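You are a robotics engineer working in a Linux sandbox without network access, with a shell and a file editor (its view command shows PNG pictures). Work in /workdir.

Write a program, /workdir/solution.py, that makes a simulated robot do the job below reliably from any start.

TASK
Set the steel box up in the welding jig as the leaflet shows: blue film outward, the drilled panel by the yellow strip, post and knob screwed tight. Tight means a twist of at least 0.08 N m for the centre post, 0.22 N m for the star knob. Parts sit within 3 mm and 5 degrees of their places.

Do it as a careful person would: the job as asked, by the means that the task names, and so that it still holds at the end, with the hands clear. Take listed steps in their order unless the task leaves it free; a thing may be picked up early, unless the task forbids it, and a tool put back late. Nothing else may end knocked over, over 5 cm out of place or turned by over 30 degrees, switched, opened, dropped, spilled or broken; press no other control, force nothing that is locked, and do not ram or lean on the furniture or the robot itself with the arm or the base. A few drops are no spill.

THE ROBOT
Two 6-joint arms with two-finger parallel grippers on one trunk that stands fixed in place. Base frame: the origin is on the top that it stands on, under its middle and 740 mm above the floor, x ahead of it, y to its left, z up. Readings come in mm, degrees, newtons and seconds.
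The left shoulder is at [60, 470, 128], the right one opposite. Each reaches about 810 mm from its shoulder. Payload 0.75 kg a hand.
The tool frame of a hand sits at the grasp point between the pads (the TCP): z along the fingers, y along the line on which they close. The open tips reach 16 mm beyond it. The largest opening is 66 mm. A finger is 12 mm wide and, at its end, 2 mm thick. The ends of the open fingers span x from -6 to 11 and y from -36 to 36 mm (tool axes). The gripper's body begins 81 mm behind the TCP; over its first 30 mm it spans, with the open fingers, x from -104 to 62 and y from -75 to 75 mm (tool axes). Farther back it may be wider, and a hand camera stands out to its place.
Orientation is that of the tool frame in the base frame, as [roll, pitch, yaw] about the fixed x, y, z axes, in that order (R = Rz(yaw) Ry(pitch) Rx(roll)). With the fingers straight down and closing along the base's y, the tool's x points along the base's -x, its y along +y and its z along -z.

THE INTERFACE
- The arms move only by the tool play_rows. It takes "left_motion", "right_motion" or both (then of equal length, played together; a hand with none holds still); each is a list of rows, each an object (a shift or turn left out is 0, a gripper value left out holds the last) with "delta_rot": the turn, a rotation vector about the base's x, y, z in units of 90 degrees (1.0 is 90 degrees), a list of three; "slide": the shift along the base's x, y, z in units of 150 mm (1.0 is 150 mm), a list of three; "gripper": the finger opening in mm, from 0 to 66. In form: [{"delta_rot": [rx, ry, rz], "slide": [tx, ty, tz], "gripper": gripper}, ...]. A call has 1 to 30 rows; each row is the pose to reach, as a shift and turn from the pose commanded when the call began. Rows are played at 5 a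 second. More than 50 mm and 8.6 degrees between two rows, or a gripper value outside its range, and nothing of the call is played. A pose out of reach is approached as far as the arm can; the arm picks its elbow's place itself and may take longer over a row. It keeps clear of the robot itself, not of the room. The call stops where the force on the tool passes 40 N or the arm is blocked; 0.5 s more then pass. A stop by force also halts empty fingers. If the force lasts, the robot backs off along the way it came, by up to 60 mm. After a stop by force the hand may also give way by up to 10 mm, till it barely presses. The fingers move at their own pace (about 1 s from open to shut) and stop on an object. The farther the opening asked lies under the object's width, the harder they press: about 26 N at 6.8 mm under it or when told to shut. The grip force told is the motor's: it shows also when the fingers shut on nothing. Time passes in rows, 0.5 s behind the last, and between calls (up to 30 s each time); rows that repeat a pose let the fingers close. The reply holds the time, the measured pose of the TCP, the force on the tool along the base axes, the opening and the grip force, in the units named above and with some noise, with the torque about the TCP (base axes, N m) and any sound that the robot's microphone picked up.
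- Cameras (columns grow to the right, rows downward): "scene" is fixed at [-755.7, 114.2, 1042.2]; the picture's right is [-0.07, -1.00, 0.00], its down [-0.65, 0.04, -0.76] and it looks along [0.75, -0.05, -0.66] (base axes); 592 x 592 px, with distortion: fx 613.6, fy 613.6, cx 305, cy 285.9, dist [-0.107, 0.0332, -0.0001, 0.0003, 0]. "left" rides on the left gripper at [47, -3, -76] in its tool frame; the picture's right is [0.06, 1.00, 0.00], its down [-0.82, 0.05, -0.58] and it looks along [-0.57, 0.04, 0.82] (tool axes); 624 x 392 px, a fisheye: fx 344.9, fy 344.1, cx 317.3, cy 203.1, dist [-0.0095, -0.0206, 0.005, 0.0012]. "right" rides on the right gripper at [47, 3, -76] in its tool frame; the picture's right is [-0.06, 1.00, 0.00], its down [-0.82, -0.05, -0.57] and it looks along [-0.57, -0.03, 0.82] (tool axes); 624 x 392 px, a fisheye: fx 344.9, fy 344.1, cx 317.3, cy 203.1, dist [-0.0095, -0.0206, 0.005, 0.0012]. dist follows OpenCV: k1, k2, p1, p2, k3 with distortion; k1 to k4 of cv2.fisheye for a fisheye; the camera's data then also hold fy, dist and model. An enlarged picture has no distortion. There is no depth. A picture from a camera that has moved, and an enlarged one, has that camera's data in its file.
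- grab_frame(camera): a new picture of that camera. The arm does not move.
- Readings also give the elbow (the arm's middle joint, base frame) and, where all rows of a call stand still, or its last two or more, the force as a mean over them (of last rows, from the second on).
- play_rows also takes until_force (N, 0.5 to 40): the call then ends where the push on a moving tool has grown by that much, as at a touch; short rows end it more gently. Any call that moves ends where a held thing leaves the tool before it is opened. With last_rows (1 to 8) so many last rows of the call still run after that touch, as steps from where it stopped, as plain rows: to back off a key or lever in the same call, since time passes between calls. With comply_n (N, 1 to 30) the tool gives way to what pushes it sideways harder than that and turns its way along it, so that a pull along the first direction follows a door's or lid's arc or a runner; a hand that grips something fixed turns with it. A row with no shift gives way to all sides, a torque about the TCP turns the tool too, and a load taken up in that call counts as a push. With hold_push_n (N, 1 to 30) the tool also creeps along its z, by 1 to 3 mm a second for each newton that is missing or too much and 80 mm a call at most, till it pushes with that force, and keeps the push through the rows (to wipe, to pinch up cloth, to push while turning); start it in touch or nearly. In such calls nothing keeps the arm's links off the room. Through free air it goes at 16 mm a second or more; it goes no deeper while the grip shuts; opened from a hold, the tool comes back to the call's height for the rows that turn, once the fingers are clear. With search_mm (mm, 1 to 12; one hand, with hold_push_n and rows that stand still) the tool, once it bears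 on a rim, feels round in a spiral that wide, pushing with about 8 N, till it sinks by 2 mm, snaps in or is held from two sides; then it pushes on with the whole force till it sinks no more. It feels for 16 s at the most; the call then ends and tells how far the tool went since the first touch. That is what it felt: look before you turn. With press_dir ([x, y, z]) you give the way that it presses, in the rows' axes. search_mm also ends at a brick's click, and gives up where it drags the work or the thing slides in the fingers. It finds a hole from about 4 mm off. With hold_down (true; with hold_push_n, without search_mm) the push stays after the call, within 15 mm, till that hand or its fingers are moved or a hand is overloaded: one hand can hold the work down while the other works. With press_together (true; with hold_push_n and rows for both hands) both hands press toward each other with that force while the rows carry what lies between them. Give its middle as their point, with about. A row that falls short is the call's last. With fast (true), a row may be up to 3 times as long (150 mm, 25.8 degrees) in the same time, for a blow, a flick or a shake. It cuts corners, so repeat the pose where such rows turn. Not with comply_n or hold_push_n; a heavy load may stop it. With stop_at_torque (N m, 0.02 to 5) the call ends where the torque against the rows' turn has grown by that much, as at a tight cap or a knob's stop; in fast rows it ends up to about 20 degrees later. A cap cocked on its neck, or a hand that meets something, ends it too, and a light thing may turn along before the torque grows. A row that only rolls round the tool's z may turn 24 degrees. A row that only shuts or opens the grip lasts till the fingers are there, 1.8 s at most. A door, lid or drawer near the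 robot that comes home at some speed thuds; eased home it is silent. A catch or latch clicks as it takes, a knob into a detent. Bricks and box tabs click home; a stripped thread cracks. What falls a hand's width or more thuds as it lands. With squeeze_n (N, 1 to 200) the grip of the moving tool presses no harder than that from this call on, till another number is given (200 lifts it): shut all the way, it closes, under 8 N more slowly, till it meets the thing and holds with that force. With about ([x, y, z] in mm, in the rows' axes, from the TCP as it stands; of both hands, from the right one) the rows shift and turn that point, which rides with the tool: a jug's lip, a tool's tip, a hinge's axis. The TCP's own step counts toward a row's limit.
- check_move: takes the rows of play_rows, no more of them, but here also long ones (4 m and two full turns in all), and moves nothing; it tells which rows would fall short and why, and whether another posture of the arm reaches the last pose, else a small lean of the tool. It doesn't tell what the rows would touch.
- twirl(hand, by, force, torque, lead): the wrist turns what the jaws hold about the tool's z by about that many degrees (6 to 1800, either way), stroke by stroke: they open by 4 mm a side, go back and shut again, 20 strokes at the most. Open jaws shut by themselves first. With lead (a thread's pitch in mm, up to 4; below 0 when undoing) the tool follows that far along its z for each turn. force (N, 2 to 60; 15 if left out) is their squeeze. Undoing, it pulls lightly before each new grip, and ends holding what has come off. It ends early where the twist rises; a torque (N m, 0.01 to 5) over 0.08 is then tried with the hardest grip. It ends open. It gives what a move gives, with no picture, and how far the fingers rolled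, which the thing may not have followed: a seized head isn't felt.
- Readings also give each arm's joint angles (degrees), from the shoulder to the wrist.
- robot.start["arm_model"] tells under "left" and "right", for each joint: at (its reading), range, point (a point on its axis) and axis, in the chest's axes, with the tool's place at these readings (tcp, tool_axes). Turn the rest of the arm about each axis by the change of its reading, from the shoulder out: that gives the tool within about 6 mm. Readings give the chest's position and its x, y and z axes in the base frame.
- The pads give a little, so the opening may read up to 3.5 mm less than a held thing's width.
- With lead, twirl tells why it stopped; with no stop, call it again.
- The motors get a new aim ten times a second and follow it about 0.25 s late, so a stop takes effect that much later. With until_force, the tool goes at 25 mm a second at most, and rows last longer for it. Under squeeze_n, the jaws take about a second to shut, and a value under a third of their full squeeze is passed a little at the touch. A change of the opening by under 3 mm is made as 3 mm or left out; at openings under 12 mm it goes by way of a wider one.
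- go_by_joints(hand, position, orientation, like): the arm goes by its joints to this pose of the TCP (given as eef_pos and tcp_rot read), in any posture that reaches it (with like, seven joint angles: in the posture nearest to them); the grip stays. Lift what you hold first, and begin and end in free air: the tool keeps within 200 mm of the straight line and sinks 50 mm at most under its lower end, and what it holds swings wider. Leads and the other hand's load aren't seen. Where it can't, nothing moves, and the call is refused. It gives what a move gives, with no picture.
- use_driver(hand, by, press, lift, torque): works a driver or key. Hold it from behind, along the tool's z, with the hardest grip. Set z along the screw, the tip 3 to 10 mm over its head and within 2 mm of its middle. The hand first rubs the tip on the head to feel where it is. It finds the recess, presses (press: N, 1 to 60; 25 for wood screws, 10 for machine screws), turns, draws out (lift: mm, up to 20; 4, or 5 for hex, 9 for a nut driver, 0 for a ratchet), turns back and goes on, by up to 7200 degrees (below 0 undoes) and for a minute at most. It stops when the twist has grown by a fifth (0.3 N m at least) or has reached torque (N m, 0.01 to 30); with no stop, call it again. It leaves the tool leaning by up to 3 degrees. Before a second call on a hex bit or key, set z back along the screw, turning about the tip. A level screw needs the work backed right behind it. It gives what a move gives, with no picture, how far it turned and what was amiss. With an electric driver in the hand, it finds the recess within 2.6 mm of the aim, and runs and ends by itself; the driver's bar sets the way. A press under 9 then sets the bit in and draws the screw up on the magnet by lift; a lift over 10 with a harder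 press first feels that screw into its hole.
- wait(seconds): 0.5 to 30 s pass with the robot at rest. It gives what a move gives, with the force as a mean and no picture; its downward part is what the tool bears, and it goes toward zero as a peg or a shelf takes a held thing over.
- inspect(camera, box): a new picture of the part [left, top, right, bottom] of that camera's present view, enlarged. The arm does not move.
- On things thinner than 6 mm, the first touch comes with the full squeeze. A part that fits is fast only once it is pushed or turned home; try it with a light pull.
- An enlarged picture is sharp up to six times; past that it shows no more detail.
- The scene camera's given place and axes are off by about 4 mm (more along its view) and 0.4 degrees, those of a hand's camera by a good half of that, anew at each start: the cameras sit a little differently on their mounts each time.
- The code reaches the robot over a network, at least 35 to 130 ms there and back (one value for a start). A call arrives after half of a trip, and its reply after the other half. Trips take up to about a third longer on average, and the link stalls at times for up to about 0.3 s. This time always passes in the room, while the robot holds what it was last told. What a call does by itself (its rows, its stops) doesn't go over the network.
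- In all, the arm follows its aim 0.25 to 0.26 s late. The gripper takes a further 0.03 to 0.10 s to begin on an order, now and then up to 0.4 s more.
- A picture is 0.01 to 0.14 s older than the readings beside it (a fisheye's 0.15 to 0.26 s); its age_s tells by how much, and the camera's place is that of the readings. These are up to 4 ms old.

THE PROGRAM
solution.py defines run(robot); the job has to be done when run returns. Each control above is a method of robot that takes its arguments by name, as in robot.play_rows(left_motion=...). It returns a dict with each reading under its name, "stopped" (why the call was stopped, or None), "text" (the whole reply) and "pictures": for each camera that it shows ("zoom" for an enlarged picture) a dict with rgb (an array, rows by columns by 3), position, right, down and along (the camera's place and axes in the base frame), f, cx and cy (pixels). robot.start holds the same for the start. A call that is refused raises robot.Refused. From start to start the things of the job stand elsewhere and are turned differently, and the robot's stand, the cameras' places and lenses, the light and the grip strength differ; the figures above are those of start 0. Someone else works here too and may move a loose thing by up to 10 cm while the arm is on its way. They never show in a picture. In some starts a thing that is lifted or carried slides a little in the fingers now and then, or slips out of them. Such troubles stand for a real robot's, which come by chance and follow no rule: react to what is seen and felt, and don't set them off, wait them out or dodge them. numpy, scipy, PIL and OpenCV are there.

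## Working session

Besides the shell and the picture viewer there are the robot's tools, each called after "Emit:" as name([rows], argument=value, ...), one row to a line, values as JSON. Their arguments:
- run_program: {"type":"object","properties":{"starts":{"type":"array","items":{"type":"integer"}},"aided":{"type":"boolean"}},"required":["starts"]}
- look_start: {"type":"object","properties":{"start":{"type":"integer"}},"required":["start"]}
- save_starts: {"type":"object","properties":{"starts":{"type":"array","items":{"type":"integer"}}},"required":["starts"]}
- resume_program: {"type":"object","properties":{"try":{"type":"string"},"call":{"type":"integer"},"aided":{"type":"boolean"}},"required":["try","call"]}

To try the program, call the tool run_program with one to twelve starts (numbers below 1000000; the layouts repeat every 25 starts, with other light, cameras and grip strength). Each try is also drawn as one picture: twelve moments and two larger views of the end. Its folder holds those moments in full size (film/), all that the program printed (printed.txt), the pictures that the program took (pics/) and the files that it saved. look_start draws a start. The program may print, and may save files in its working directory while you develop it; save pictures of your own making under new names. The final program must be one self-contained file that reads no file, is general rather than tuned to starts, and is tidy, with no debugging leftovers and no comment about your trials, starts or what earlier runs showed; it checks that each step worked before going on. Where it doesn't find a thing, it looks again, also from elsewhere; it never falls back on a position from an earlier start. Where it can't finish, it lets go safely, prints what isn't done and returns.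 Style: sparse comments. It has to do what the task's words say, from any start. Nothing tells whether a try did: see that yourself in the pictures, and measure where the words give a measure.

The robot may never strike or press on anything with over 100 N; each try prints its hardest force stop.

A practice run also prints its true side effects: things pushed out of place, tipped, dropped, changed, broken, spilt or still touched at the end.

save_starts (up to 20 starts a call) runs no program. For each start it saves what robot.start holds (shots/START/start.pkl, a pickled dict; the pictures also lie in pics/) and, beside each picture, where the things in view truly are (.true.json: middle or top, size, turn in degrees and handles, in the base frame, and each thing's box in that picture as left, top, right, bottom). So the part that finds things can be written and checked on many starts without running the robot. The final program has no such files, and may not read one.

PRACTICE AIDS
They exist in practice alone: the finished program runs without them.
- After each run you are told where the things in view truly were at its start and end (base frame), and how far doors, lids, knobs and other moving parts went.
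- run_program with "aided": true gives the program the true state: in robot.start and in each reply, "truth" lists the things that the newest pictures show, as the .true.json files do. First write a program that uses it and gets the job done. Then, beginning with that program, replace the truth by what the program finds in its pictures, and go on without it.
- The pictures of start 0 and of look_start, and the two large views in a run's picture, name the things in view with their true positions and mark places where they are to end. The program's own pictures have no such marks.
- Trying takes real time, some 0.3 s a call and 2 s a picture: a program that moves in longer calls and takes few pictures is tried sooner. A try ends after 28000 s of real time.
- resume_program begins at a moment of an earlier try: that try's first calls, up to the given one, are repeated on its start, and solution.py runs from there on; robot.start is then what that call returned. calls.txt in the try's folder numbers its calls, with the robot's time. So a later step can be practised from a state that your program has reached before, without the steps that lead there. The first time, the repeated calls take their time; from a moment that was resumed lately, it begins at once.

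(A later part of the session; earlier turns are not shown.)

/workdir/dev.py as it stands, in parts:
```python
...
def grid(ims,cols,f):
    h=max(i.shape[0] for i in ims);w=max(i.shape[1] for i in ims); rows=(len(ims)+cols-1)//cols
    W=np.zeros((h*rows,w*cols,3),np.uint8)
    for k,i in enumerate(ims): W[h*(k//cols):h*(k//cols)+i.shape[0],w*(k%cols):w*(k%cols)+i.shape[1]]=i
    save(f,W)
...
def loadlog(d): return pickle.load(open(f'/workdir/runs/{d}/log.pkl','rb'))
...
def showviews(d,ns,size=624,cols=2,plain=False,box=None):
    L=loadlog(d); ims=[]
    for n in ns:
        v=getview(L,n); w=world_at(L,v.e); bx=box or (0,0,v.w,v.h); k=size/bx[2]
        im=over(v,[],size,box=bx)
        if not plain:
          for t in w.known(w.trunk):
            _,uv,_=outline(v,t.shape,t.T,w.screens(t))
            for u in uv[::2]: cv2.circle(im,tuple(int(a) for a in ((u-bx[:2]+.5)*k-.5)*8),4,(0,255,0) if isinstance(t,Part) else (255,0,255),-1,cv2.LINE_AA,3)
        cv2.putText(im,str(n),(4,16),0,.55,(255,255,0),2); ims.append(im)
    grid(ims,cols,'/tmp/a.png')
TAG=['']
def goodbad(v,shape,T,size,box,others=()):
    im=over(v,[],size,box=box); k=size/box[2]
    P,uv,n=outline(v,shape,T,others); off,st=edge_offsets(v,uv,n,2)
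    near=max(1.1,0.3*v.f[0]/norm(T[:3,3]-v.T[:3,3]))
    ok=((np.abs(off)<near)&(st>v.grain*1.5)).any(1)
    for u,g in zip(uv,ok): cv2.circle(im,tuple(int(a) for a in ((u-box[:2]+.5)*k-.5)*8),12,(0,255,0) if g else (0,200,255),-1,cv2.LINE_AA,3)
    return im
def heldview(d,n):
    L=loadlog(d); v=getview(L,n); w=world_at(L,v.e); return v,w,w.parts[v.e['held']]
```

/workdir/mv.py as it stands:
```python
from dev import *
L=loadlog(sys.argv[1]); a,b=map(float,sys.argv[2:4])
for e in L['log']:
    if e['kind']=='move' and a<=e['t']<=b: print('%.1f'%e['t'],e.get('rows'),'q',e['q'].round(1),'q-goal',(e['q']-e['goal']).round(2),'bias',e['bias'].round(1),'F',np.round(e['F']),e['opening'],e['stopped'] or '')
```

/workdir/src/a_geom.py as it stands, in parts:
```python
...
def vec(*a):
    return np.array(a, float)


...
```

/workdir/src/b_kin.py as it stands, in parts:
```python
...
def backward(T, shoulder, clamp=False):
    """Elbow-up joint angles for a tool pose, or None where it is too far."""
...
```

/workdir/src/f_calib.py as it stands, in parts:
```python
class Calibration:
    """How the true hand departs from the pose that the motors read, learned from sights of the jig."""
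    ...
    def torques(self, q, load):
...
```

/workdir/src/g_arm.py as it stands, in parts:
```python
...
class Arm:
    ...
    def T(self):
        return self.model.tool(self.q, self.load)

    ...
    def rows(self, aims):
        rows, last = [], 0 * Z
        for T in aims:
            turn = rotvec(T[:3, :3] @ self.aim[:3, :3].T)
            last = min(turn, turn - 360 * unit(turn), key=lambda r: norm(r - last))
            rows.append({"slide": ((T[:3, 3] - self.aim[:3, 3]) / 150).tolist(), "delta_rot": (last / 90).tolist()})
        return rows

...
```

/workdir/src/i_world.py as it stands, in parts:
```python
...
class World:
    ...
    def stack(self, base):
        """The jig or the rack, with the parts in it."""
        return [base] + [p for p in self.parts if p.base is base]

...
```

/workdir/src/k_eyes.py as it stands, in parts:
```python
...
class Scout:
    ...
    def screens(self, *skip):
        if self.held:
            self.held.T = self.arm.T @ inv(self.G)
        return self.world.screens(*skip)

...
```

Emit:
run_program(starts=[0,2,9], aided=true)

```text
start 0: the program ran to its end; ended at 711 s after 513 calls; force stops 0; side effects: wj side left is still touched; picture: runs/026_start0/film.png
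truly, at the start (base frame, mm): slotted block middle [422.0, 146.0, 14.0], turned -1.0 degrees; drilled side panel middle [454.0, 492.0, 45.0], turned -62.0 degrees; slotted block middle [344.0, 56.0, 14.0], turned -148.0 degrees; short side panel middle [413.0, 470.0, 45.0], turned -62.0 degrees; slotted block middle [92.0, 115.0, 14.0], turned 55.0 degrees; long side panel middle [495.0, 513.0, 45.0], turned -62.0 degrees; slotted block middle [214.0, 63.0, 14.0], turned -154.0 degrees; short side panel middle [373.0, 449.0, 45.0], turned -62.0 degrees; purge ring middle [659.0, 492.0, 7.0], turned 42.0 degrees; top cover middle [153.0, -81.0, 15.0], turned -31.0 degrees; thrust washer middle [778.0, 344.0, 5.0], turned 162.0 degrees; centre post middle [584.0, 421.0, 70.0], turned -106.0 degrees; star knob middle [528.0, 199.0, 12.0], turned 160.0 degrees; panel rack middle [434.0, 481.0, 14.0], turned -152.0 degrees; peg board middle [563.0, 349.0, 12.0], turned -106.0 degrees; leaflet middle [601.0, 101.0, 133.0], turned -137.0 degrees
truly, at the end (base frame, mm): slotted block middle [359.0, 206.0, 30.0], turned 45.0 degrees; drilled side panel middle [278.0, 287.0, 56.0], turned -134.0 degrees; slotted block middle [271.0, 295.0, 30.0], turned -134.0 degrees; short side panel middle [414.0, 470.0, 45.0], turned -62.0 degrees; slotted block middle [253.0, 189.0, 30.0], turned -45.0 degrees; long side panel middle [350.0, 215.0, 56.0], turned 45.0 degrees; slotted block middle [377.0, 312.0, 30.0], turned 135.0 degrees; short side panel middle [456.0, 492.0, 135.0], turned -61.0 degrees; purge ring middle [315.0, 251.0, 23.0], turned 163.0 degrees; top cover middle [153.0, -81.0, 15.0], turned -31.0 degrees; thrust washer middle [778.0, 344.0, 5.0], turned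 162.0 degrees; centre post middle [315.0, 251.0, 74.0], turned 127.0 degrees; star knob middle [528.0, 199.0, 12.0], turned 160.0 degrees; panel rack middle [434.0, 481.0, 14.0], turned -152.0 degrees; peg board middle [563.0, 349.0, 12.0], turned -106.0 degrees; leaflet middle [601.0, 101.0, 133.0], turned -137.0 degrees
55 v17 lost []
114 v22 MOUNTED centre post
244 v23 TIGHT centre post
272 v24 TROUBLE the fingers met something on their way to the purge ring
331 v29 TROUBLE the purge ring does not go home
365 v35 MOUNTED purge ring
394 v40 MOUNTED slotted block
423 v45 MOUNTED slotted block
460 v50 MOUNTED slotted block
524 v58 MOUNTED slotted block
562 v66 MOUNTED drilled panel
608 v74 MOUNTED long panel
654 v82 TROUBLE not in place short panel
666 v83 TROUBLE there is no way to the place of the short panel
668 v84 TROUBLE there is no way to the place of the short panel
670 v85 TROUBLE there is no way to the place of the short panel
690 v89 TROUBLE the short panel does not go home
706 v93 TROUBLE the short panel does not go home
Not finished: the short panel cannot be brought to its place

start 2: the program ran to its end; ended at 487 s after 308 calls; force stops 0; side effects: none; picture: runs/026_start2/film.png
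truly, at the start (base frame, mm): slotted block middle [143.0, 144.0, 14.0], turned 154.0 degrees; drilled side panel middle [471.0, 532.0, 45.0], turned -51.0 degrees; slotted block middle [143.0, 330.0, 14.0], turned -62.0 degrees; short side panel middle [435.0, 503.0, 45.0], turned -51.0 degrees; slotted block middle [350.0, 53.0, 14.0], turned 105.0 degrees; long side panel middle [507.0, 561.0, 45.0], turned -51.0 degrees; slotted block middle [256.0, 4.0, 14.0], turned -145.0 degrees; short side panel middle [399.0, 474.0, 45.0], turned -51.0 degrees; purge ring middle [597.0, 296.0, 19.0], turned 17.0 degrees; top cover middle [151.0, -164.0, 15.0], turned 131.0 degrees; thrust washer middle [706.0, 468.0, 5.0], turned 83.0 degrees; centre post middle [636.0, 364.0, 70.0], turned -133.0 degrees; star knob middle [517.0, 197.0, 12.0], turned 18.0 degrees; panel rack middle [453.0, 517.0, 14.0], turned -141.0 degrees; peg board middle [585.0, 309.0, 12.0], turned -133.0 degrees
truly, at the end (base frame, mm): slotted block middle [377.0, 313.0, 30.0], turned 135.0 degrees; drilled side panel middle [471.0, 532.0, 45.0], turned -51.0 degrees; slotted block middle [253.0, 189.0, 30.0], turned -45.0 degrees; short side panel middle [435.0, 503.0, 45.0], turned -51.0 degrees; slotted block middle [351.0, 50.0, 14.0], turned 107.0 degrees; long side panel middle [507.0, 561.0, 45.0], turned -51.0 degrees; slotted block middle [324.0, 96.0, 26.0], turned -157.0 degrees; short side panel middle [399.0, 474.0, 45.0], turned -51.0 degrees; purge ring middle [315.0, 251.0, 23.0], turned -149.0 degrees; top cover middle [151.0, -164.0, 15.0], turned 131.0 degrees; centre post middle [315.0, 251.0, 74.0], turned -163.0 degrees; star knob middle [517.0, 197.0, 12.0], turned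 18.0 degrees; panel rack middle [453.0, 517.0, 14.0], turned -141.0 degrees
57 v17 lost []
94 v19 TROUBLE the fingers met something on their way to the centre post
104 v20 TROUBLE the fingers met something on their way to the centre post
147 v25 MOUNTED centre post
276 v26 TIGHT centre post
347 v33 MOUNTED purge ring
384 v38 MOUNTED slotted block
403 v39 TROUBLE the arm was stopped on its way
456 v47 MOUNTED slotted block
470 v51 TROUBLE the slotted block cannot be taken where it lies
474 v51 TROUBLE the slotted block cannot be taken where it lies
477 v51 TROUBLE the slotted block cannot be taken where it lies
479 v51 TROUBLE the slotted block cannot be taken where it lies
482 v51 TROUBLE the slotted block cannot be taken where it lies
484 v51 TROUBLE the slotted block cannot be taken where it lies
Not finished: the slotted block cannot be brought to its place

start 9: the program ran to its end; ended at 890 s after 584 calls; force stops 0; side effects: none; picture: runs/026_start9/film.png
truly, at the start (base frame, mm): slotted block middle [109.0, -6.0, 14.0], turned -64.0 degrees; drilled side panel middle [485.0, 537.0, 45.0], turned -54.0 degrees; slotted block middle [131.0, 147.0, 14.0], turned -120.0 degrees; short side panel middle [448.0, 510.0, 45.0], turned -54.0 degrees; slotted block middle [127.0, 302.0, 14.0], turned -102.0 degrees; long side panel middle [522.0, 564.0, 45.0], turned -54.0 degrees; slotted block middle [344.0, 15.0, 14.0], turned -156.0 degrees; short side panel middle [411.0, 483.0, 45.0], turned -54.0 degrees; purge ring middle [502.0, 204.0, 7.0], turned 30.0 degrees; top cover middle [169.0, -145.0, 15.0], turned -110.0 degrees; thrust washer middle [738.0, 320.0, 5.0], turned -77.0 degrees; centre post middle [717.0, 458.0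, 70.0], turned -138.0 degrees; star knob middle [532.0, 289.0, 12.0], turned -135.0 degrees; panel rack middle [467.0, 524.0, 14.0], turned -144.0 degrees; leaflet middle [572.0, 41.0, 133.0], turned -135.0 degrees; peg board middle [661.0, 408.0, 12.0], turned -138.0 degrees
truly, at the end (base frame, mm): slotted block middle [377.0, 313.0, 30.0], turned 135.0 degrees; drilled side panel middle [279.0, 287.0, 56.0], turned -134.0 degrees; slotted block middle [271.0, 295.0, 30.0], turned -134.0 degrees; short side panel middle [262.0, 197.0, 56.0], turned -44.0 degrees; slotted block middle [253.0, 189.0, 30.0], turned -44.0 degrees; long side panel middle [350.0, 214.0, 56.0], turned 46.0 degrees; slotted block middle [359.0, 207.0, 30.0], turned 46.0 degrees; short side panel middle [369.0, 305.0, 56.0], turned 135.0 degrees; purge ring middle [315.0, 251.0, 23.0], turned 15.0 degrees; top cover middle [316.0, 250.0, 98.0], turned -135.0 degrees; thrust washer middle [738.0, 320.0, 5.0], turned -77.0 degrees; centre post middle [315.0, 251.0, 74.0], turned 90.0 degrees; star knob middle [532.0, 289.0, 12.0], turned -135.0 degrees; peg board middle [661.0, 408.0, 12.0], turned -138.0 degrees; panel rack middle [467.0, 524.0, 14.0], turned -144.0 degrees; leaflet middle [572.0, 41.0, 133.0], turned -135.0 degrees
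59 v17 lost []
121 v22 MOUNTED centre post
266 v23 TIGHT centre post
322 v28 TROUBLE the purge ring does not go home
359 v34 MOUNTED purge ring
439 v42 MOUNTED slotted block
478 v47 MOUNTED slotted block
518 v52 MOUNTED slotted block
562 v57 MOUNTED slotted block
607 v65 MOUNTED drilled panel
659 v73 MOUNTED long panel
714 v81 MOUNTED short panel
758 v89 MOUNTED short panel
831 v96 MOUNTED cover
837 v97 TROUBLE the washer cannot be taken where it lies
847 v97 TROUBLE the washer cannot be taken where it lies
857 v97 TROUBLE the washer cannot be taken where it lies
866 v97 TROUBLE the washer cannot be taken where it lies
874 v97 TROUBLE the washer cannot be taken where it lies
882 v97 TROUBLE the washer cannot be taken where it lies
Not finished: the washer cannot be brought to its place
```

```bash
cd /workdir && for s in 0 2 9; do grep -E "centred|rolled|proof|opened|stiction" runs/026_start$s/say.txt | sed -E 's/\(\[3[0-9. ,]*\],//' | cut -c1-120 | grep -v -E "rolled True|centred.* [123]$"; done; echo; awk '$1>=244 && $1<=332' runs/026_start0/say.txt | cut -c1-140
```

```text
121 v22 centred [-0.1 -0.4 -0.2 -0.3 -0.2 0.4] [ 120.0, 0)]
208 v22 rolled False 26.89 -0.18 14.80 [-0.3 -0.4 1.3 -0.3 -0.3 -0.0] [ 126.0, 0)]
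211 v22 proof 0.10 False 28.47 -0.13 -0.08 14.80 [-0.4 -0.3 1.3 -0.2 -0.3 -0.1] [ 125.0, 0)]
213 v22 proof 0.10 False 29.12 -0.19 -0.15 14.80 [-0.4 -0.3 1.3 -0.3 -0.2 0.1] [ 124.0, 0)]
217 v22 proof 0.14 False 35.09 -0.10 -0.11 14.80 [-0.4 -0.4 1.3 -0.4 -0.2 0.2] [ 120.0, 0)]
224 v22 proof 0.18 True 53.61 0.25 0.25 14.80 [-0.6 -0.7 1.2 -0.5 -0.1 0.3] [ 120.0, 0)]
230 v22 proof 0.25 True 73.54 0.15 0.14 14.80 [-1.0 -1.1 1.4 -0.4 -0.0 0.1] [ 120.0, 0)]
231 v22 opened [ 120.0, 0)]
236 v22 stiction 0.04 0.03
242 v22 stiction -0.01 -0.03
156 v25 centred [-0.2 0.4 0.0 -0.1 -0.2 0.2] [ -160.0, 0)]
237 v25 rolled False 38.44 -0.16 14.80 [-0.2 -0.3 0.7 -0.2 -0.1 0.0] [ -155.0, 0)]
239 v25 proof 0.10 False 39.51 -0.14 -0.09 14.80 [-0.1 -0.4 0.7 -0.2 -0.1 0.0] [ -155.0, 0)]
241 v25 proof 0.10 False 40.18 -0.13 -0.13 14.80 [-0.1 -0.5 0.7 -0.4 -0.2 0.1] [ -156.0, 0)]
246 v25 proof 0.14 False 49.59 -0.04 -0.02 14.80 [-0.3 -0.7 0.7 -0.4 -0.1 0.2] [ -163.0, 0)]
254 v25 proof 0.18 True 68.62 0.12 0.17 14.80 [-1.1 -1.0 0.7 -0.4 0.0 0.2] [ -163.0, 0)]
261 v25 proof 0.25 True 88.66 0.17 0.20 14.40 [-2.9 -2.9 0.8 -0.5 0.1 -0.2] [ -163.0, 0)]
262 v25 opened [ -163.0, 0)]
268 v25 stiction 0.01 0.02
273 v25 stiction -0.01 -0.02
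128 v22 centred [-0.0 -0.1 -0.1 -0.3 -0.1 -0.2] [ 87.0, 0)]
215 v22 rolled False 38.20 -0.07 14.90 [-0.2 -0.7 0.2 -0.1 -0.0 -0.0] [ 91.0, 0)]
223 v22 proof 0.10 True 57.40 0.18 0.10 14.90 [-0.3 -0.6 0.2 0.0 0.0 -0.1] [ 91.0, 0)]
230 v22 proof 0.10 True 77.31 0.14 0.10 14.90 [-0.6 -0.6 0.1 0.0 0.2 0.0] [ 91.0, 0)]
237 v22 proof 0.14 True 97.06 0.10 0.12 14.90 [-0.7 -0.3 0.1 0.0 0.3 0.1] [ 90.0, 0)]
244 v22 proof 0.18 True 117.02 0.12 0.13 14.90 [-1.4 -0.3 0.3 0.1 0.4 0.1] [ 90.0, 0)]
250 v22 proof 0.25 True 136.52 0.18 0.14 14.90 [-1.0 -0.0 0.0 0.1 0.4 0.1] [ 90.0, 0)]
252 v22 opened [ 90.0, 0)]
257 v22 stiction 0.04 0.05
263 v22 stiction -0.03 -0.03

244 v23 anchor 0.93 480 [-0.1 0.8 -0.0 0.1 0.1 -0.1]
244 v23 check centre post 0.83 310 [-0.4 -0.4 0.4 -0.3 -0.1 0.0]
244 v23 TIGHT centre post
244 v23 plan purge ring(655,495,4.3 t0 y0) cost 2.9 width 42 opening 58 lean 7 [3.4 62.7 37.1 -3.3 71.9 -158.5]
244 v23 go 2
265 v24 review purge ring(655,495,4.3 t0 y0) 1.00 177 [-1.3 0.2 1.2 0.1 0.3 -0.0]
272 v24 TROUBLE the fingers met something on their way to the purge ring
272 v24 recover 57.80 False
275 v24 plan purge ring(654,496,5.5 t0 y0) cost 5.0 width 42 opening 58 lean 37 [10.3 49.4 70.0 -40.9 36.5 70.1]
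275 v24 go 2
290 v25 review purge ring(654,496,5.5 t0 y0) 0.95 222 [0.5 0.4 1.0 -0.1 0.1 -0.0]
290 v25 review peg board(559,352,4.8 t0 y74) 1.00 106 [-0.8 -0.3 -0.8 -0.2 0.3 -0.2]
297 v25 at grip [-0.4 -0.4 -0.4 -0.3 0.2 0.0]
298 v25 gripped 40.50 [-0.2 0.2 -0.7 -0.0 0.2 -0.0]
300 v25 lifted [0.5 -0.3 -0.3 0.1 -0.1 -0.4] 40.50
300 v25 go 3
307 v26 anchor 0.96 427 [0.1 -0.2 -0.0 -0.2 0.2 0.1]
307 v26 in hand purge ring 0.74 146 [-0.2 -0.1 -1.0 -0.1 -0.9 0.1]
311 v27 anchor 0.90 437 [0.4 0.0 0.2 -0.1 0.0 0.1]
311 v27 in hand purge ring 0.73 143 [0.1 0.1 -0.0 0.1 0.1 -0.1]
316 v27 at gate 117 0 0 [-0.4 0.3 -0.5 -0.4 -0.1 0.1]
317 v27 stroke 111.00 1.90 [-0.0 -0.1 -2.0 0.0 0.2 0.3] [1.6 -3.2 0.8]
321 v28 anchor 0.89 629 [0.1 -0.3 0.3 -0.0 0.1 0.1]
321 v28 in hand purge ring 0.70 124 [0.0 -0.1 0.0 -0.1 0.1 0.0]
324 v28 at gate 72 0 0 [-0.4 -0.1 -0.1 -0.7 -0.1 -0.2]
325 v28 stroke 66.00 2.30 [-0.4 1.3 -2.6 0.3 0.1 0.2] [1.6 -3.1 -0.2]
327 v28 stroke 66.00 1.70 [-0.1 0.8 -0.9 -0.0 -0.1 0.1] [-2.1 2.8 0.8]
330 v28 stroke 5.00 1.60 [-0.1 0.6 -1.1 -0.2 -0.1 0.0] [-1.4 1.5 -0.1]
331 v28 stroke -1.00 1.80 [0.2 0.4 -1.7 -0.5 -0.2 -0.2] [-2.1 2.1 2.5]
331 v29 anchor 0.93 419 [0.2 -0.0 0.5 -0.1 0.0 0.0]
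331 v29 in hand purge ring 0.77 69 [-1.8 -0.1 3.2 -0.2 -1.3 0.2]
331 v29 landed 0.70 [3.4 -1.6 -1.0 -0.5 -1.8 0.2]
331 v29 TROUBLE the purge ring does not go home
```

```bash
cd /workdir && python3 mv.py 026_start0 264 274; python3 mv.py 026_start0 311 332;  python3 mv.py 026_start2 86 105; awk '$1>=57 && $1<=120' runs/026_start2/say.txt | cut -c1-140
```

```text
264.7 41 q [   3.6   58.5   35.    -3.2   78.1 -158.3] q-goal [-0.02 -0.3   0.46  0.02 -0.23  0.25] bias [0. 0. 0. 0. 0. 0.] F [-7. -1. -1.] 57.8 
266.2 4 q [   3.5   60.5   36.    -3.3   75.3 -158.2] q-goal [ 0.11 -0.08 -0.24 -0.16  0.19  0.34] bias [0. 0. 0. 0. 0. 0.] F [1. 0. 1.] 57.8 
267.3 3 q [   3.5   61.    36.2   -3.4   75.4 -158. ] q-goal [0.09 0.13 0.07 0.01 0.23 0.39] bias [0. 0. 0. 0. 0. 0.] F [-7. -1.  0.] 57.8 
268.7 3 q [   3.5   60.8   35.9   -3.4   74.9 -158.3] q-goal [ 0.06  0.03 -0.16  0.03 -0.08 -0.  ] bias [0.  0.1 0.  0.  0.1 0.2] F [10.  1. -2.] 57.8 
269.8 3 q [   3.5   60.8   35.9   -3.2   75.3 -158.4] q-goal [ 0.08  0.01 -0.16  0.15  0.01  0.06] bias [0.  0.1 0.  0.  0.1 0.2] F [ 7.  0. -1.] 57.8 
271.0 3 q [   3.5   60.8   38.3   -3.3   71.9 -158.6] q-goal [ 0.04 -0.02 -0.22  0.21 -0.09 -0.34] bias [0.  0.1 0.  0.1 0.1 0.2] F [6. 0. 1.] 57.8 
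272.1 3 q [   3.5   61.5   38.4   -3.5   70.9 -158.6] q-goal [ 0.05 -0.49  0.04  0.07 -0.31 -0.33] bias [0.  0.1 0.  0.1 0.1 0.2] F [0. 0. 1.] 57.8 
273.5 4 q [   3.6   59.7   38.4   -3.7   73.  -158.6] q-goal [-0.02  0.    0.51 -0.22 -0.22  0.05] bias [0.  0.1 0.  0.1 0.1 0.2] F [-1.  0. -3.] 57.8 
311.4 3 q [ -53.9   26.8   79.6   21.3  103.2 -142. ] q-goal [-0.07 -0.02 -0.1   0.08  0.2   0.18] bias [ 0.  -0.1  0.   0.2  0.   0.2] F [ 1. -2. -0.] 40.5 
313.7 3 q [ -54.    26.8   79.6   21.2  103.2 -142.1] q-goal [-0.08 -0.04 -0.06 -0.04  0.1   0.06] bias [ 0.  -0.1  0.   0.2  0.1  0.3] F [-1.  0. -2.] 40.5 
314.8 3 q [ -53.9   26.8   79.6   21.3  102.9 -142.3] q-goal [-0.07 -0.07 -0.05  0.11 -0.09 -0.2 ] bias [ 0.  -0.1  0.   0.2  0.2  0.4] F [-0.  0. -2.] 40.5 
316.0 3 q [ -53.9   26.8   79.6   21.2  103.  -142. ] q-goal [-0.01 -0.02 -0.12 -0.04 -0.04  0.17] bias [ 0.  -0.1  0.   0.3  0.1  0.3] F [ 1. -1. -1.] 40.5 
317.1 3 q [ -54.    26.7   81.    21.1  101.1 -142.5] q-goal [-0.08 -0.1  -0.2   0.17  0.3  -0.03] bias [ 0.  -0.1  0.   0.2  0.1  0.3] F [ 2. -3.  1.] 40.5 
318.7 5 q [ -53.9   29.1   84.3   20.5   95.7 -145.1] q-goal [-0.08 -0.18 -0.14  0.06  0.01 -0.33] bias [ 0.  -0.1  0.   0.2  0.1  0.3] F [ 0. -1.  0.] 40.5 
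319.8 3 q [ -53.9   29.7   84.3   20.7   95.9 -144.9] q-goal [-0.1  -0.07 -0.18  0.14  0.07  0.07] bias [ 0.  -0.1  0.   0.2  0.1  0.3] F [-1.  1.  0.] 40.5 
321.0 3 q [ -53.9   29.7   84.3   20.5   96.1 -145.3] q-goal [-0.07 -0.05 -0.11 -0.12  0.09 -0.39] bias [ 0.  -0.1  0.   0.3  0.1  0.4] F [-1.  1. -1.] 40.5 
323.2 3 q [ -53.9   29.7   84.3   20.7   96.2 -144.9] q-goal [-0.12 -0.1  -0.06  0.03  0.1   0.1 ] bias [ 0.  -0.1  0.   0.2  0.2  0.2] F [ 0. -1. -1.] 40.5 
324.3 3 q [ -53.9   29.9   84.3   20.8   96.1 -145.2] q-goal [-0.04  0.03 -0.09  0.02 -0.01 -0.11] bias [ 0.  -0.1  0.   0.3  0.2  0.2] F [-1.  2.  0.] 40.5 
325.4 3 q [ -53.9   29.9   85.3   20.5   94.2 -145.4] q-goal [-0.06 -0.02 -0.51 -0.07  0.38  0.08] bias [ 0.  -0.1  0.   0.3  0.2  0.2] F [ 2. -3. -0.] 40.5 
326.6 3 q [ -53.9   30.2   85.3   20.5   94.2 -145.4] q-goal [-0.04 -0.23 -0.08 -0.13 -0.18  0.28] bias [ 0.  -0.1  0.   0.3  0.2  0.2] F [-2.  3.  1.] 40.5 
328.8 8 q [ -53.8   35.2   89.2   20.4   85.4 -148.6] q-goal [-0.08 -0.3  -0.14 -0.04  0.02  0.25] bias [ 0.  -0.1  0.   0.3  0.2  0.2] F [ 0. -0.  1.] 40.5 
329.9 3 q [ -53.8   36.    89.3   20.5   85.2 -149. ] q-goal [-0.07 -0.24 -0.07 -0.08 -0.1   0.17] bias [ 0.  -0.1  0.   0.3  0.2  0.2] F [-1.  2. -0.] 40.5 
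331.1 3 q [ -53.8   36.8   89.3   20.4   84.8 -149.3] q-goal [-0.05 -0.29 -0.04 -0.1   0.06  0.24] bias [ 0.  -0.1  0.   0.3  0.2  0.2] F [-2.  2.  2.] 40.5 
86.0 None q [ -7.5  51.   29.6  -6.3  89.  -50.6] q-goal [-2.14  0.05 -9.62  5.1   8.87 86.98] bias [0. 0. 0. 0. 0. 0.] F [-2.  0. -0.] 31.9 
90.0 47 q [  -5.4   51.    39.3  -11.2   80.1 -137.7] q-goal [-0.09 -0.02  0.05  0.22 -0.01 -0.13] bias [0. 0. 0. 0. 0. 0.] F [ 2. -1.  1.] 31.9 
91.5 4 q [  -5.8   52.3   41.5  -11.3   76.1 -137.6] q-goal [-0.05 -0.35 -0.06  0.25  0.06 -0.38] bias [0. 0. 0. 0. 0. 0.] F [2. 0. 1.] 31.9 
92.6 3 q [  -5.8   52.9   41.6  -11.6   75.9 -137.1] q-goal [-0.08  0.02 -0.01 -0.13 -0.07  0.28] bias [0. 0. 0. 0. 0. 0.] F [ 1. -0.  1.] 31.9 
93.8 3 q [  -5.8   52.9   43.   -12.1   73.5 -137. ] q-goal [-0.08  0.03 -0.88  0.1   0.79 -0.22] bias [ 0.   0.   0.  -0.1 -0.   0.1] F [ 4. -0.  3.] 31.9 
95.2 4 q [  -5.6   51.4   42.6  -12.    76.  -137.1] q-goal [-0.08  0.07  0.29 -0.03  0.07  0.02] bias [ 0.   0.   0.  -0.1 -0.   0.1] F [ 0. -1. -2.] 31.9 
96.9 6 q [  -5.6   51.3   37.8  -11.8   81.3 -138. ] q-goal [-0.02  0.13  0.55 -0.01 -0.18  0.06] bias [ 0.   0.   0.  -0.1 -0.   0.1] F [-7.  1. -2.] 31.9 
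99.3 6 q [  -8.3   58.1   24.8   -4.3   92.  -156.6] q-goal [-0.04  0.03 -0.32  0.2   0.36  0.1 ] bias [ 0.   0.   0.  -0.  -0.   0.1] F [-10.   2.  -2.] 31.9 
100.8 4 q [  -8.6   58.8   28.4   -4.3   87.4 -156.6] q-goal [-0.19 -0.05 -0.4   0.12  0.13  0.05] bias [ 0.   0.   0.  -0.  -0.   0.1] F [2. 1. 2.] 31.9 
102.1 3 q [  -8.6   59.6   28.    -3.7   88.2 -156.7] q-goal [-0.1   0.35 -0.54  0.15  0.73  0.2 ] bias [ 0.   0.   0.  -0.  -0.   0.1] F [-6.  1. -1.] 31.9 
103.3 3 q [  -8.6   59.7   27.7   -3.9   87.8 -156.6] q-goal [-0.08  0.19 -0.33 -0.01 -0.02  0.25] bias [0.  0.2 0.  0.  0.3 0.2] F [-1. -0. -1.] 31.9 
104.5 3 q [  -8.6   59.6   29.1   -4.1   85.7 -156.7] q-goal [-0.09 -0.07 -0.75  0.05  0.    0.06] bias [0.  0.2 0.  0.  0.3 0.3] F [ 5. -1.  2.] 31.9 
57 v17 learn 0.96 311
57 v17 learn 0.00 0
57 v17 learn 0.00 0
57 v17 learn 0.97 313
57 v17 learn 0.00 0
57 v17 learn 0.95 516
57 v17 learn 0.00 0
57 v17 learn 0.97 320
57 v17 found peg board(605,321,-10.4 t14 y48)
57 v17 found slotted block(152,147,12.6 t0 y-25)
57 v17 found slotted block(149,333,12.5 t0 y119)
57 v17 found slotted block(359,58,13.1 t0 y-74)
57 v17 found slotted block(267,8,13.2 t0 y36)
57 v17 found purge ring(609,303,9.2 t0 y0)
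57 v17 found cover(164,-161,14.7 t0 y132)
57 v17 found washer(713,477,4.9 t0 y-0)
57 v17 found star knob(526,204,11.7 t0 y21)
57 v17 lost []
57 v17 plan centre post(651,369,57.7 t0 y0) cost 1.2 width 16 opening 32 lean 14 [-12.0 55.4 43.5 5.0 69.6 152.8]
57 v17 go 1
78 v18 review centre post(651,369,57.7 t0 y0) 0.88 81 [-7.0 3.1 12.2 0.6 0.0 -0.0]
78 v18 review peg board(605,321,-10.4 t14 y48) 0.22 33 [-0.6 2.8 0.6 0.5 0.1 -0.2]
78 v18 plan centre post(644,371,69.8 t0 y-0) cost 1.2 width 16 opening 32 lean 14 [-6.2 54.8 42.2 -11.6 73.3 -137.2]
78 v18 go 3
90 v19 review centre post(644,371,69.8 t0 y-0) 0.95 84 [-0.4 0.2 0.5 -0.0 -0.0 -0.0]
90 v19 review peg board(605,321,-10.4 t14 y48) 0.29 59 [3.2 4.1 0.5 0.8 0.0 -0.4]
90 v19 review purge ring(609,303,9.2 t0 y0) 0.28 60 [-1.8 0.1 -0.4 -0.1 -0.1 -0.0]
90 v19 review washer(713,477,4.9 t0 y-0) 0.77 122 [-1.1 -0.8 0.9 0.1 0.0 -0.0]
94 v19 TROUBLE the fingers met something on their way to the centre post
94 v19 recover 31.90 False
97 v19 plan centre post(643,372,70.3 t0 y-0) cost 1.3 width 16 opening 32 lean 7 [-8.5 59.7 32.0 -4.5 83.1 -156.5]
97 v19 go 1
99 v20 review centre post(643,372,70.3 t0 y-0) 0.95 198 [0.0 0.1 0.5 0.1 0.1 0.0]
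99 v20 review peg board(605,321,-10.4 t14 y48) 0.27 53 [2.6 3.6 1.6 0.1 0.2 -0.8]
99 v20 review purge ring(609,303,9.2 t0 y0) 0.21 44 [-2.4 -0.5 -0.4 -0.1 -0.0 0.0]
99 v20 review washer(712,476,5.8 t0 y0) 0.77 123 [0.1 -0.1 0.2 -0.0 0.1 -0.0]
104 v20 TROUBLE the fingers met something on their way to the centre post
104 v20 recover 31.90 False
108 v20 plan centre post(643,371,70.8 t0 y0) cost 1.2 width 16 opening 32 lean 14 [-6.2 54.8 42.0 -11.5 73.6 -137.3]
108 v20 go 1
110 v21 review centre post(643,371,70.8 t0 y0) 0.95 84 [-0.5 0.1 -0.1 -0.2 -0.1 0.0]
110 v21 review peg board(605,321,-10.4 t14 y48) 0.24 49 [5.5 4.3 0.4 0.7 0.1 -0.5]
110 v21 review purge ring(609,303,9.2 t0 y0) 0.27 59 [-1.8 0.7 0.1 0.0 -0.1 -0.0]
110 v21 review washer(712,476,6.1 t0 y0) 0.78 124 [-0.4 0.5 -0.4 -0.0 0.1 -0.0]
```

```bash
cd /workdir && cat > t33.py <<'E'
from dev import *
sh=vec(60,470,128); m=Calibration(sh)
def data(d):
    L=loadlog(d); rows=[]; prev=None; sure=False
    for e in L['log']:
        if e['kind']!='move': continue
        if 'aim' not in e: sure='joint' in e['text'] and 'twirl' not in e['text'] and (prev is None or abs(e['t']-prev['t'])>0.6 or sure); prev=e; continue
        if e['stopped'] or 'out of reach' in e['text']: sure=False
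        if sure and prev is not None and e['tag']!='screw':
            c=backward(e['aim'],sh,True); t0=m.torques(e['q'],0); t1=m.torques(e['q'],e['load'])
            rows.append(np.concatenate([e['q']-c,e['way'],e['q']-prev['q'],t0,t1-t0,e['q']-e['goal'],[e['rows']]*6]))
        prev=e
    return np.array(rows).reshape(-1,7,6)
for d in sys.argv[1:]:
    A=data(d); print(d,len(A))
    for j in range(6):
        r,way,dq,t0,tl,now,n=A[:,:,j].T
        k=(np.abs(dq)>0.5)&(np.sign(dq)==way)&(np.abs(r)<3)
        F=np.stack([1+0*r,t0,tl,way,way*np.abs(t0+tl),way*(n<=3)],1)[k]
        w=np.ones(k.sum())
        for it in range(5):
            x=np.linalg.solve(F.T@(F*w[:,None])+1e-2*np.eye(6),F.T@(w*r[k])); res=r[k]-F@x; w=1/(1+(res/0.3)**2)
        print('  j',j,k.sum(),'x',x.round(2),'tau',np.percentile(t0[k],[5,95]).round(1),'res %.2f p95 %.2f  now %.2f p95 %.2f'%(1.48*np.median(np.abs(res)),np.percentile(np.abs(res),95),1.48*np.median(np.abs(now[k])),np.percentile(np.abs(now[k]),95)))
E
python3 t33.py 026_start0 026_start2 026_start9 025_start1
```

```text
026_start0 306
  j 0 49 x [ 0.04  0.    0.   -0.24  0.   -0.07] tau [0. 0.] res 0.11 p95 0.24  now 0.12 p95 0.24
  j 1 136 x [ 0.16  0.14  0.19 -0.15 -0.08  0.  ] tau [2.4 7.8] res 0.11 p95 0.30  now 0.24 p95 0.40
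  j 2 118 x [ 0.31  0.06  0.35 -0.15 -0.11 -0.03] tau [2.8 3.4] res 0.15 p95 0.35  now 0.36 p95 0.50
  j 3 60 x [ 0.01  0.64  0.63 -0.02 -0.49  0.1 ] tau [-0.2  0.2] res 0.18 p95 0.50  now 0.27 p95 0.46
  j 4 151 x [-0.03  0.49 -0.03 -0.09 -0.09  0.02] tau [-0.3  0.3] res 0.19 p95 0.40  now 0.24 p95 0.42
  j 5 87 x [ 0.1   0.2  -0.   -0.26 -0.76  0.39] tau [-0.  0.] res 0.29 p95 0.63  now 0.41 p95 0.76
026_start2 150
  j 0 44 x [-0.02  0.    0.   -0.23  0.   -0.08] tau [0. 0.] res 0.13 p95 0.22  now 0.13 p95 0.20
  j 1 80 x [-0.03  0.18  0.35 -0.26 -0.07  0.03] tau [1.  8.3] res 0.15 p95 0.39  now 0.23 p95 0.40
  j 2 73 x [ 0.04  0.15 -0.22 -0.4  -0.01 -0.08] tau [2.4 3.5] res 0.24 p95 0.55  now 0.33 p95 0.73
  j 3 49 x [ 0.04  0.81  0.24 -0.11 -0.08  0.02] tau [-0.3  0.3] res 0.13 p95 0.26  now 0.18 p95 0.34
  j 4 89 x [ 0.01  0.01  1.26 -0.   -0.45  0.08] tau [-0.2  0.1] res 0.17 p95 0.50  now 0.22 p95 0.55
  j 5 56 x [-0.    0.15  0.   -0.27  0.42  0.23] tau [-0.  0.] res 0.25 p95 0.47  now 0.44 p95 0.84
026_start9 379
  j 0 69 x [ 0.03  0.    0.   -0.27  0.    0.01] tau [0. 0.] res 0.14 p95 0.29  now 0.14 p95 0.30
  j 1 172 x [ 0.01  0.15  0.22 -0.1  -0.1   0.05] tau [1.8 8.6] res 0.18 p95 0.33  now 0.27 p95 0.51
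  j 2 147 x [-0.22  0.23  0.18 -0.36 -0.   -0.06] tau [2.7 3.7] res 0.21 p95 0.65  now 0.32 p95 0.65
  j 3 91 x [ 0.02  0.79  0.78 -0.1  -0.11  0.04] tau [-0.2  0.3] res 0.18 p95 0.36  now 0.27 p95 0.52
  j 4 192 x [ 0.05  0.15  0.25 -0.03 -0.19  0.04] tau [-0.1  0.2] res 0.24 p95 0.48  now 0.28 p95 0.50
  j 5 117 x [ 0.1   0.46 -0.   -0.26  0.17  0.3 ] tau [-0.  0.] res 0.31 p95 0.70  now 0.41 p95 0.98
025_start1 738
  j 0 80 x [ 0.03  0.    0.   -0.26  0.   -0.02] tau [0. 0.] res 0.18 p95 0.37  now 0.17 p95 0.35
  j 1 291 x [ 0.15  0.15  0.58 -0.27 -0.06 -0.09] tau [2.5 7.4] res 0.21 p95 0.45  now 0.29 p95 0.56
  j 2 196 x [ 0.21  0.07  0.02 -0.48  0.01 -0.05] tau [2.8 3.6] res 0.23 p95 0.59  now 0.48 p95 0.77
  j 3 138 x [-0.01  0.71  0.48 -0.08  0.08  0.11] tau [-0.1  0.2] res 0.18 p95 0.48  now 0.22 p95 0.48
  j 4 307 x [-0.01  0.84 -0.12 -0.07 -0.15  0.13] tau [-0.2  0.2] res 0.22 p95 0.45  now 0.27 p95 0.50
  j 5 193 x [ 0.18  0.6   0.   -0.24  0.47  0.42] tau [-0.  0.] res 0.25 p95 0.57  now 0.44 p95 0.69
```

```bash
cd /workdir && cat > hv.py <<'E'
from dev import *
ims=[]
for a in sys.argv[1:]:
    d,n=a.split(':'); d=d.replace('_','_start'); v,w,p=heldview(d,int(n))
    box=(0,0,592,592) if v.e['tool'] is None else (180,60,270,270) if p.radius<65 else (116,0,392,392)
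    if v.e['tool'] is None: box=(0,0,v.w,v.h)
    ims.append(goodbad(v,p.shape,p.T,420,box,w.screens(p)))
grid(ims,3,'/tmp/a.png')
E
python3 hv.py 026_0:26 026_0:28 026_0:29 026_9:25 026_9:27 026_9:28; awk '$1>=266 && $1<=360' runs/026_start9/say.txt | grep -v -E "stroke|anchor| go " | cut -c1-140
```

```text
266 v23 check centre post 0.87 338 [-0.4 0.2 1.1 -0.3 -0.1 -0.0]
266 v23 TIGHT centre post
266 v23 plan purge ring(493,202,4.7 t0 y0) cost 5.7 width 42 opening 58 lean 37 [-20.3 38.7 90.1 -50.7 36.6 89.7]
281 v24 review purge ring(493,202,4.7 t0 y0) 0.93 217 [-0.5 1.5 1.3 0.1 -0.0 0.0]
281 v24 review leaflet(563,42,131.0 t0 y-135) 0.98 43 [-0.9 0.1 1.2 -0.0 -0.2 -0.5]
291 v24 at grip [-1.0 -1.6 -0.2 -0.6 0.5 -0.1]
293 v24 gripped 40.00 [-1.3 -0.6 -0.7 -0.3 0.4 -0.2]
294 v24 lifted [-0.8 1.3 -1.0 0.4 0.1 -0.2] 40.00
297 v25 in hand purge ring 0.70 136 [-0.7 -0.0 -0.9 0.5 -0.4 -0.4]
305 v26 in hand purge ring 0.69 134 [-0.1 -0.0 0.0 0.0 -0.0 -0.0]
309 v26 at gate 117 0 0 [0.2 -0.3 -0.4 -0.2 -0.9 0.8]
314 v27 in hand purge ring 0.76 136 [0.1 -0.2 0.1 -0.0 0.1 0.0]
314 v27 at gate 72 0 0 [0.1 -0.2 -0.2 -0.5 -0.8 -0.3]
322 v28 in hand purge ring 0.87 76 [-1.9 0.4 3.1 0.0 -1.5 -0.0]
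322 v28 landed 0.90 [2.2 -3.2 -0.9 -1.6 0.1 -0.5]
324 v28 recover 40.00 True
329 v29 in hand purge ring 0.70 136 [1.7 -0.3 -3.3 -0.0 1.4 0.0]
331 v30 in hand purge ring 0.71 139 [-0.0 -0.1 -0.1 0.0 0.0 -0.0]
337 v31 in hand purge ring 0.70 136 [-0.0 0.1 0.1 -0.0 -0.0 0.0]
340 v31 at gate 117 0 0 [-0.2 0.2 -0.7 -0.4 -0.3 0.5]
346 v32 in hand purge ring 0.76 133 [-0.0 0.0 0.1 -0.1 0.1 0.1]
348 v32 at gate 72 0 0 [0.0 -0.1 0.2 -0.2 -0.3 0.0]
354 v33 in hand purge ring 0.76 117 [0.2 -0.0 -0.4 0.0 0.2 -0.0]
354 v33 landed 0.60 [0.3 1.5 0.8 0.4 0.6 -0.0]
359 v34 check purge ring 0.99 144 [0.9 -0.6 -0.6 -0.5 -0.0 -0.0]
359 v34 MOUNTED purge ring
359 v34 plan slotted block(100,-8,12.5 t0 y116) cost 4.5 width 56 opening 66 lean 30 [-71.1 40.6 82.6 -35.5 55.1 -79.9]
```

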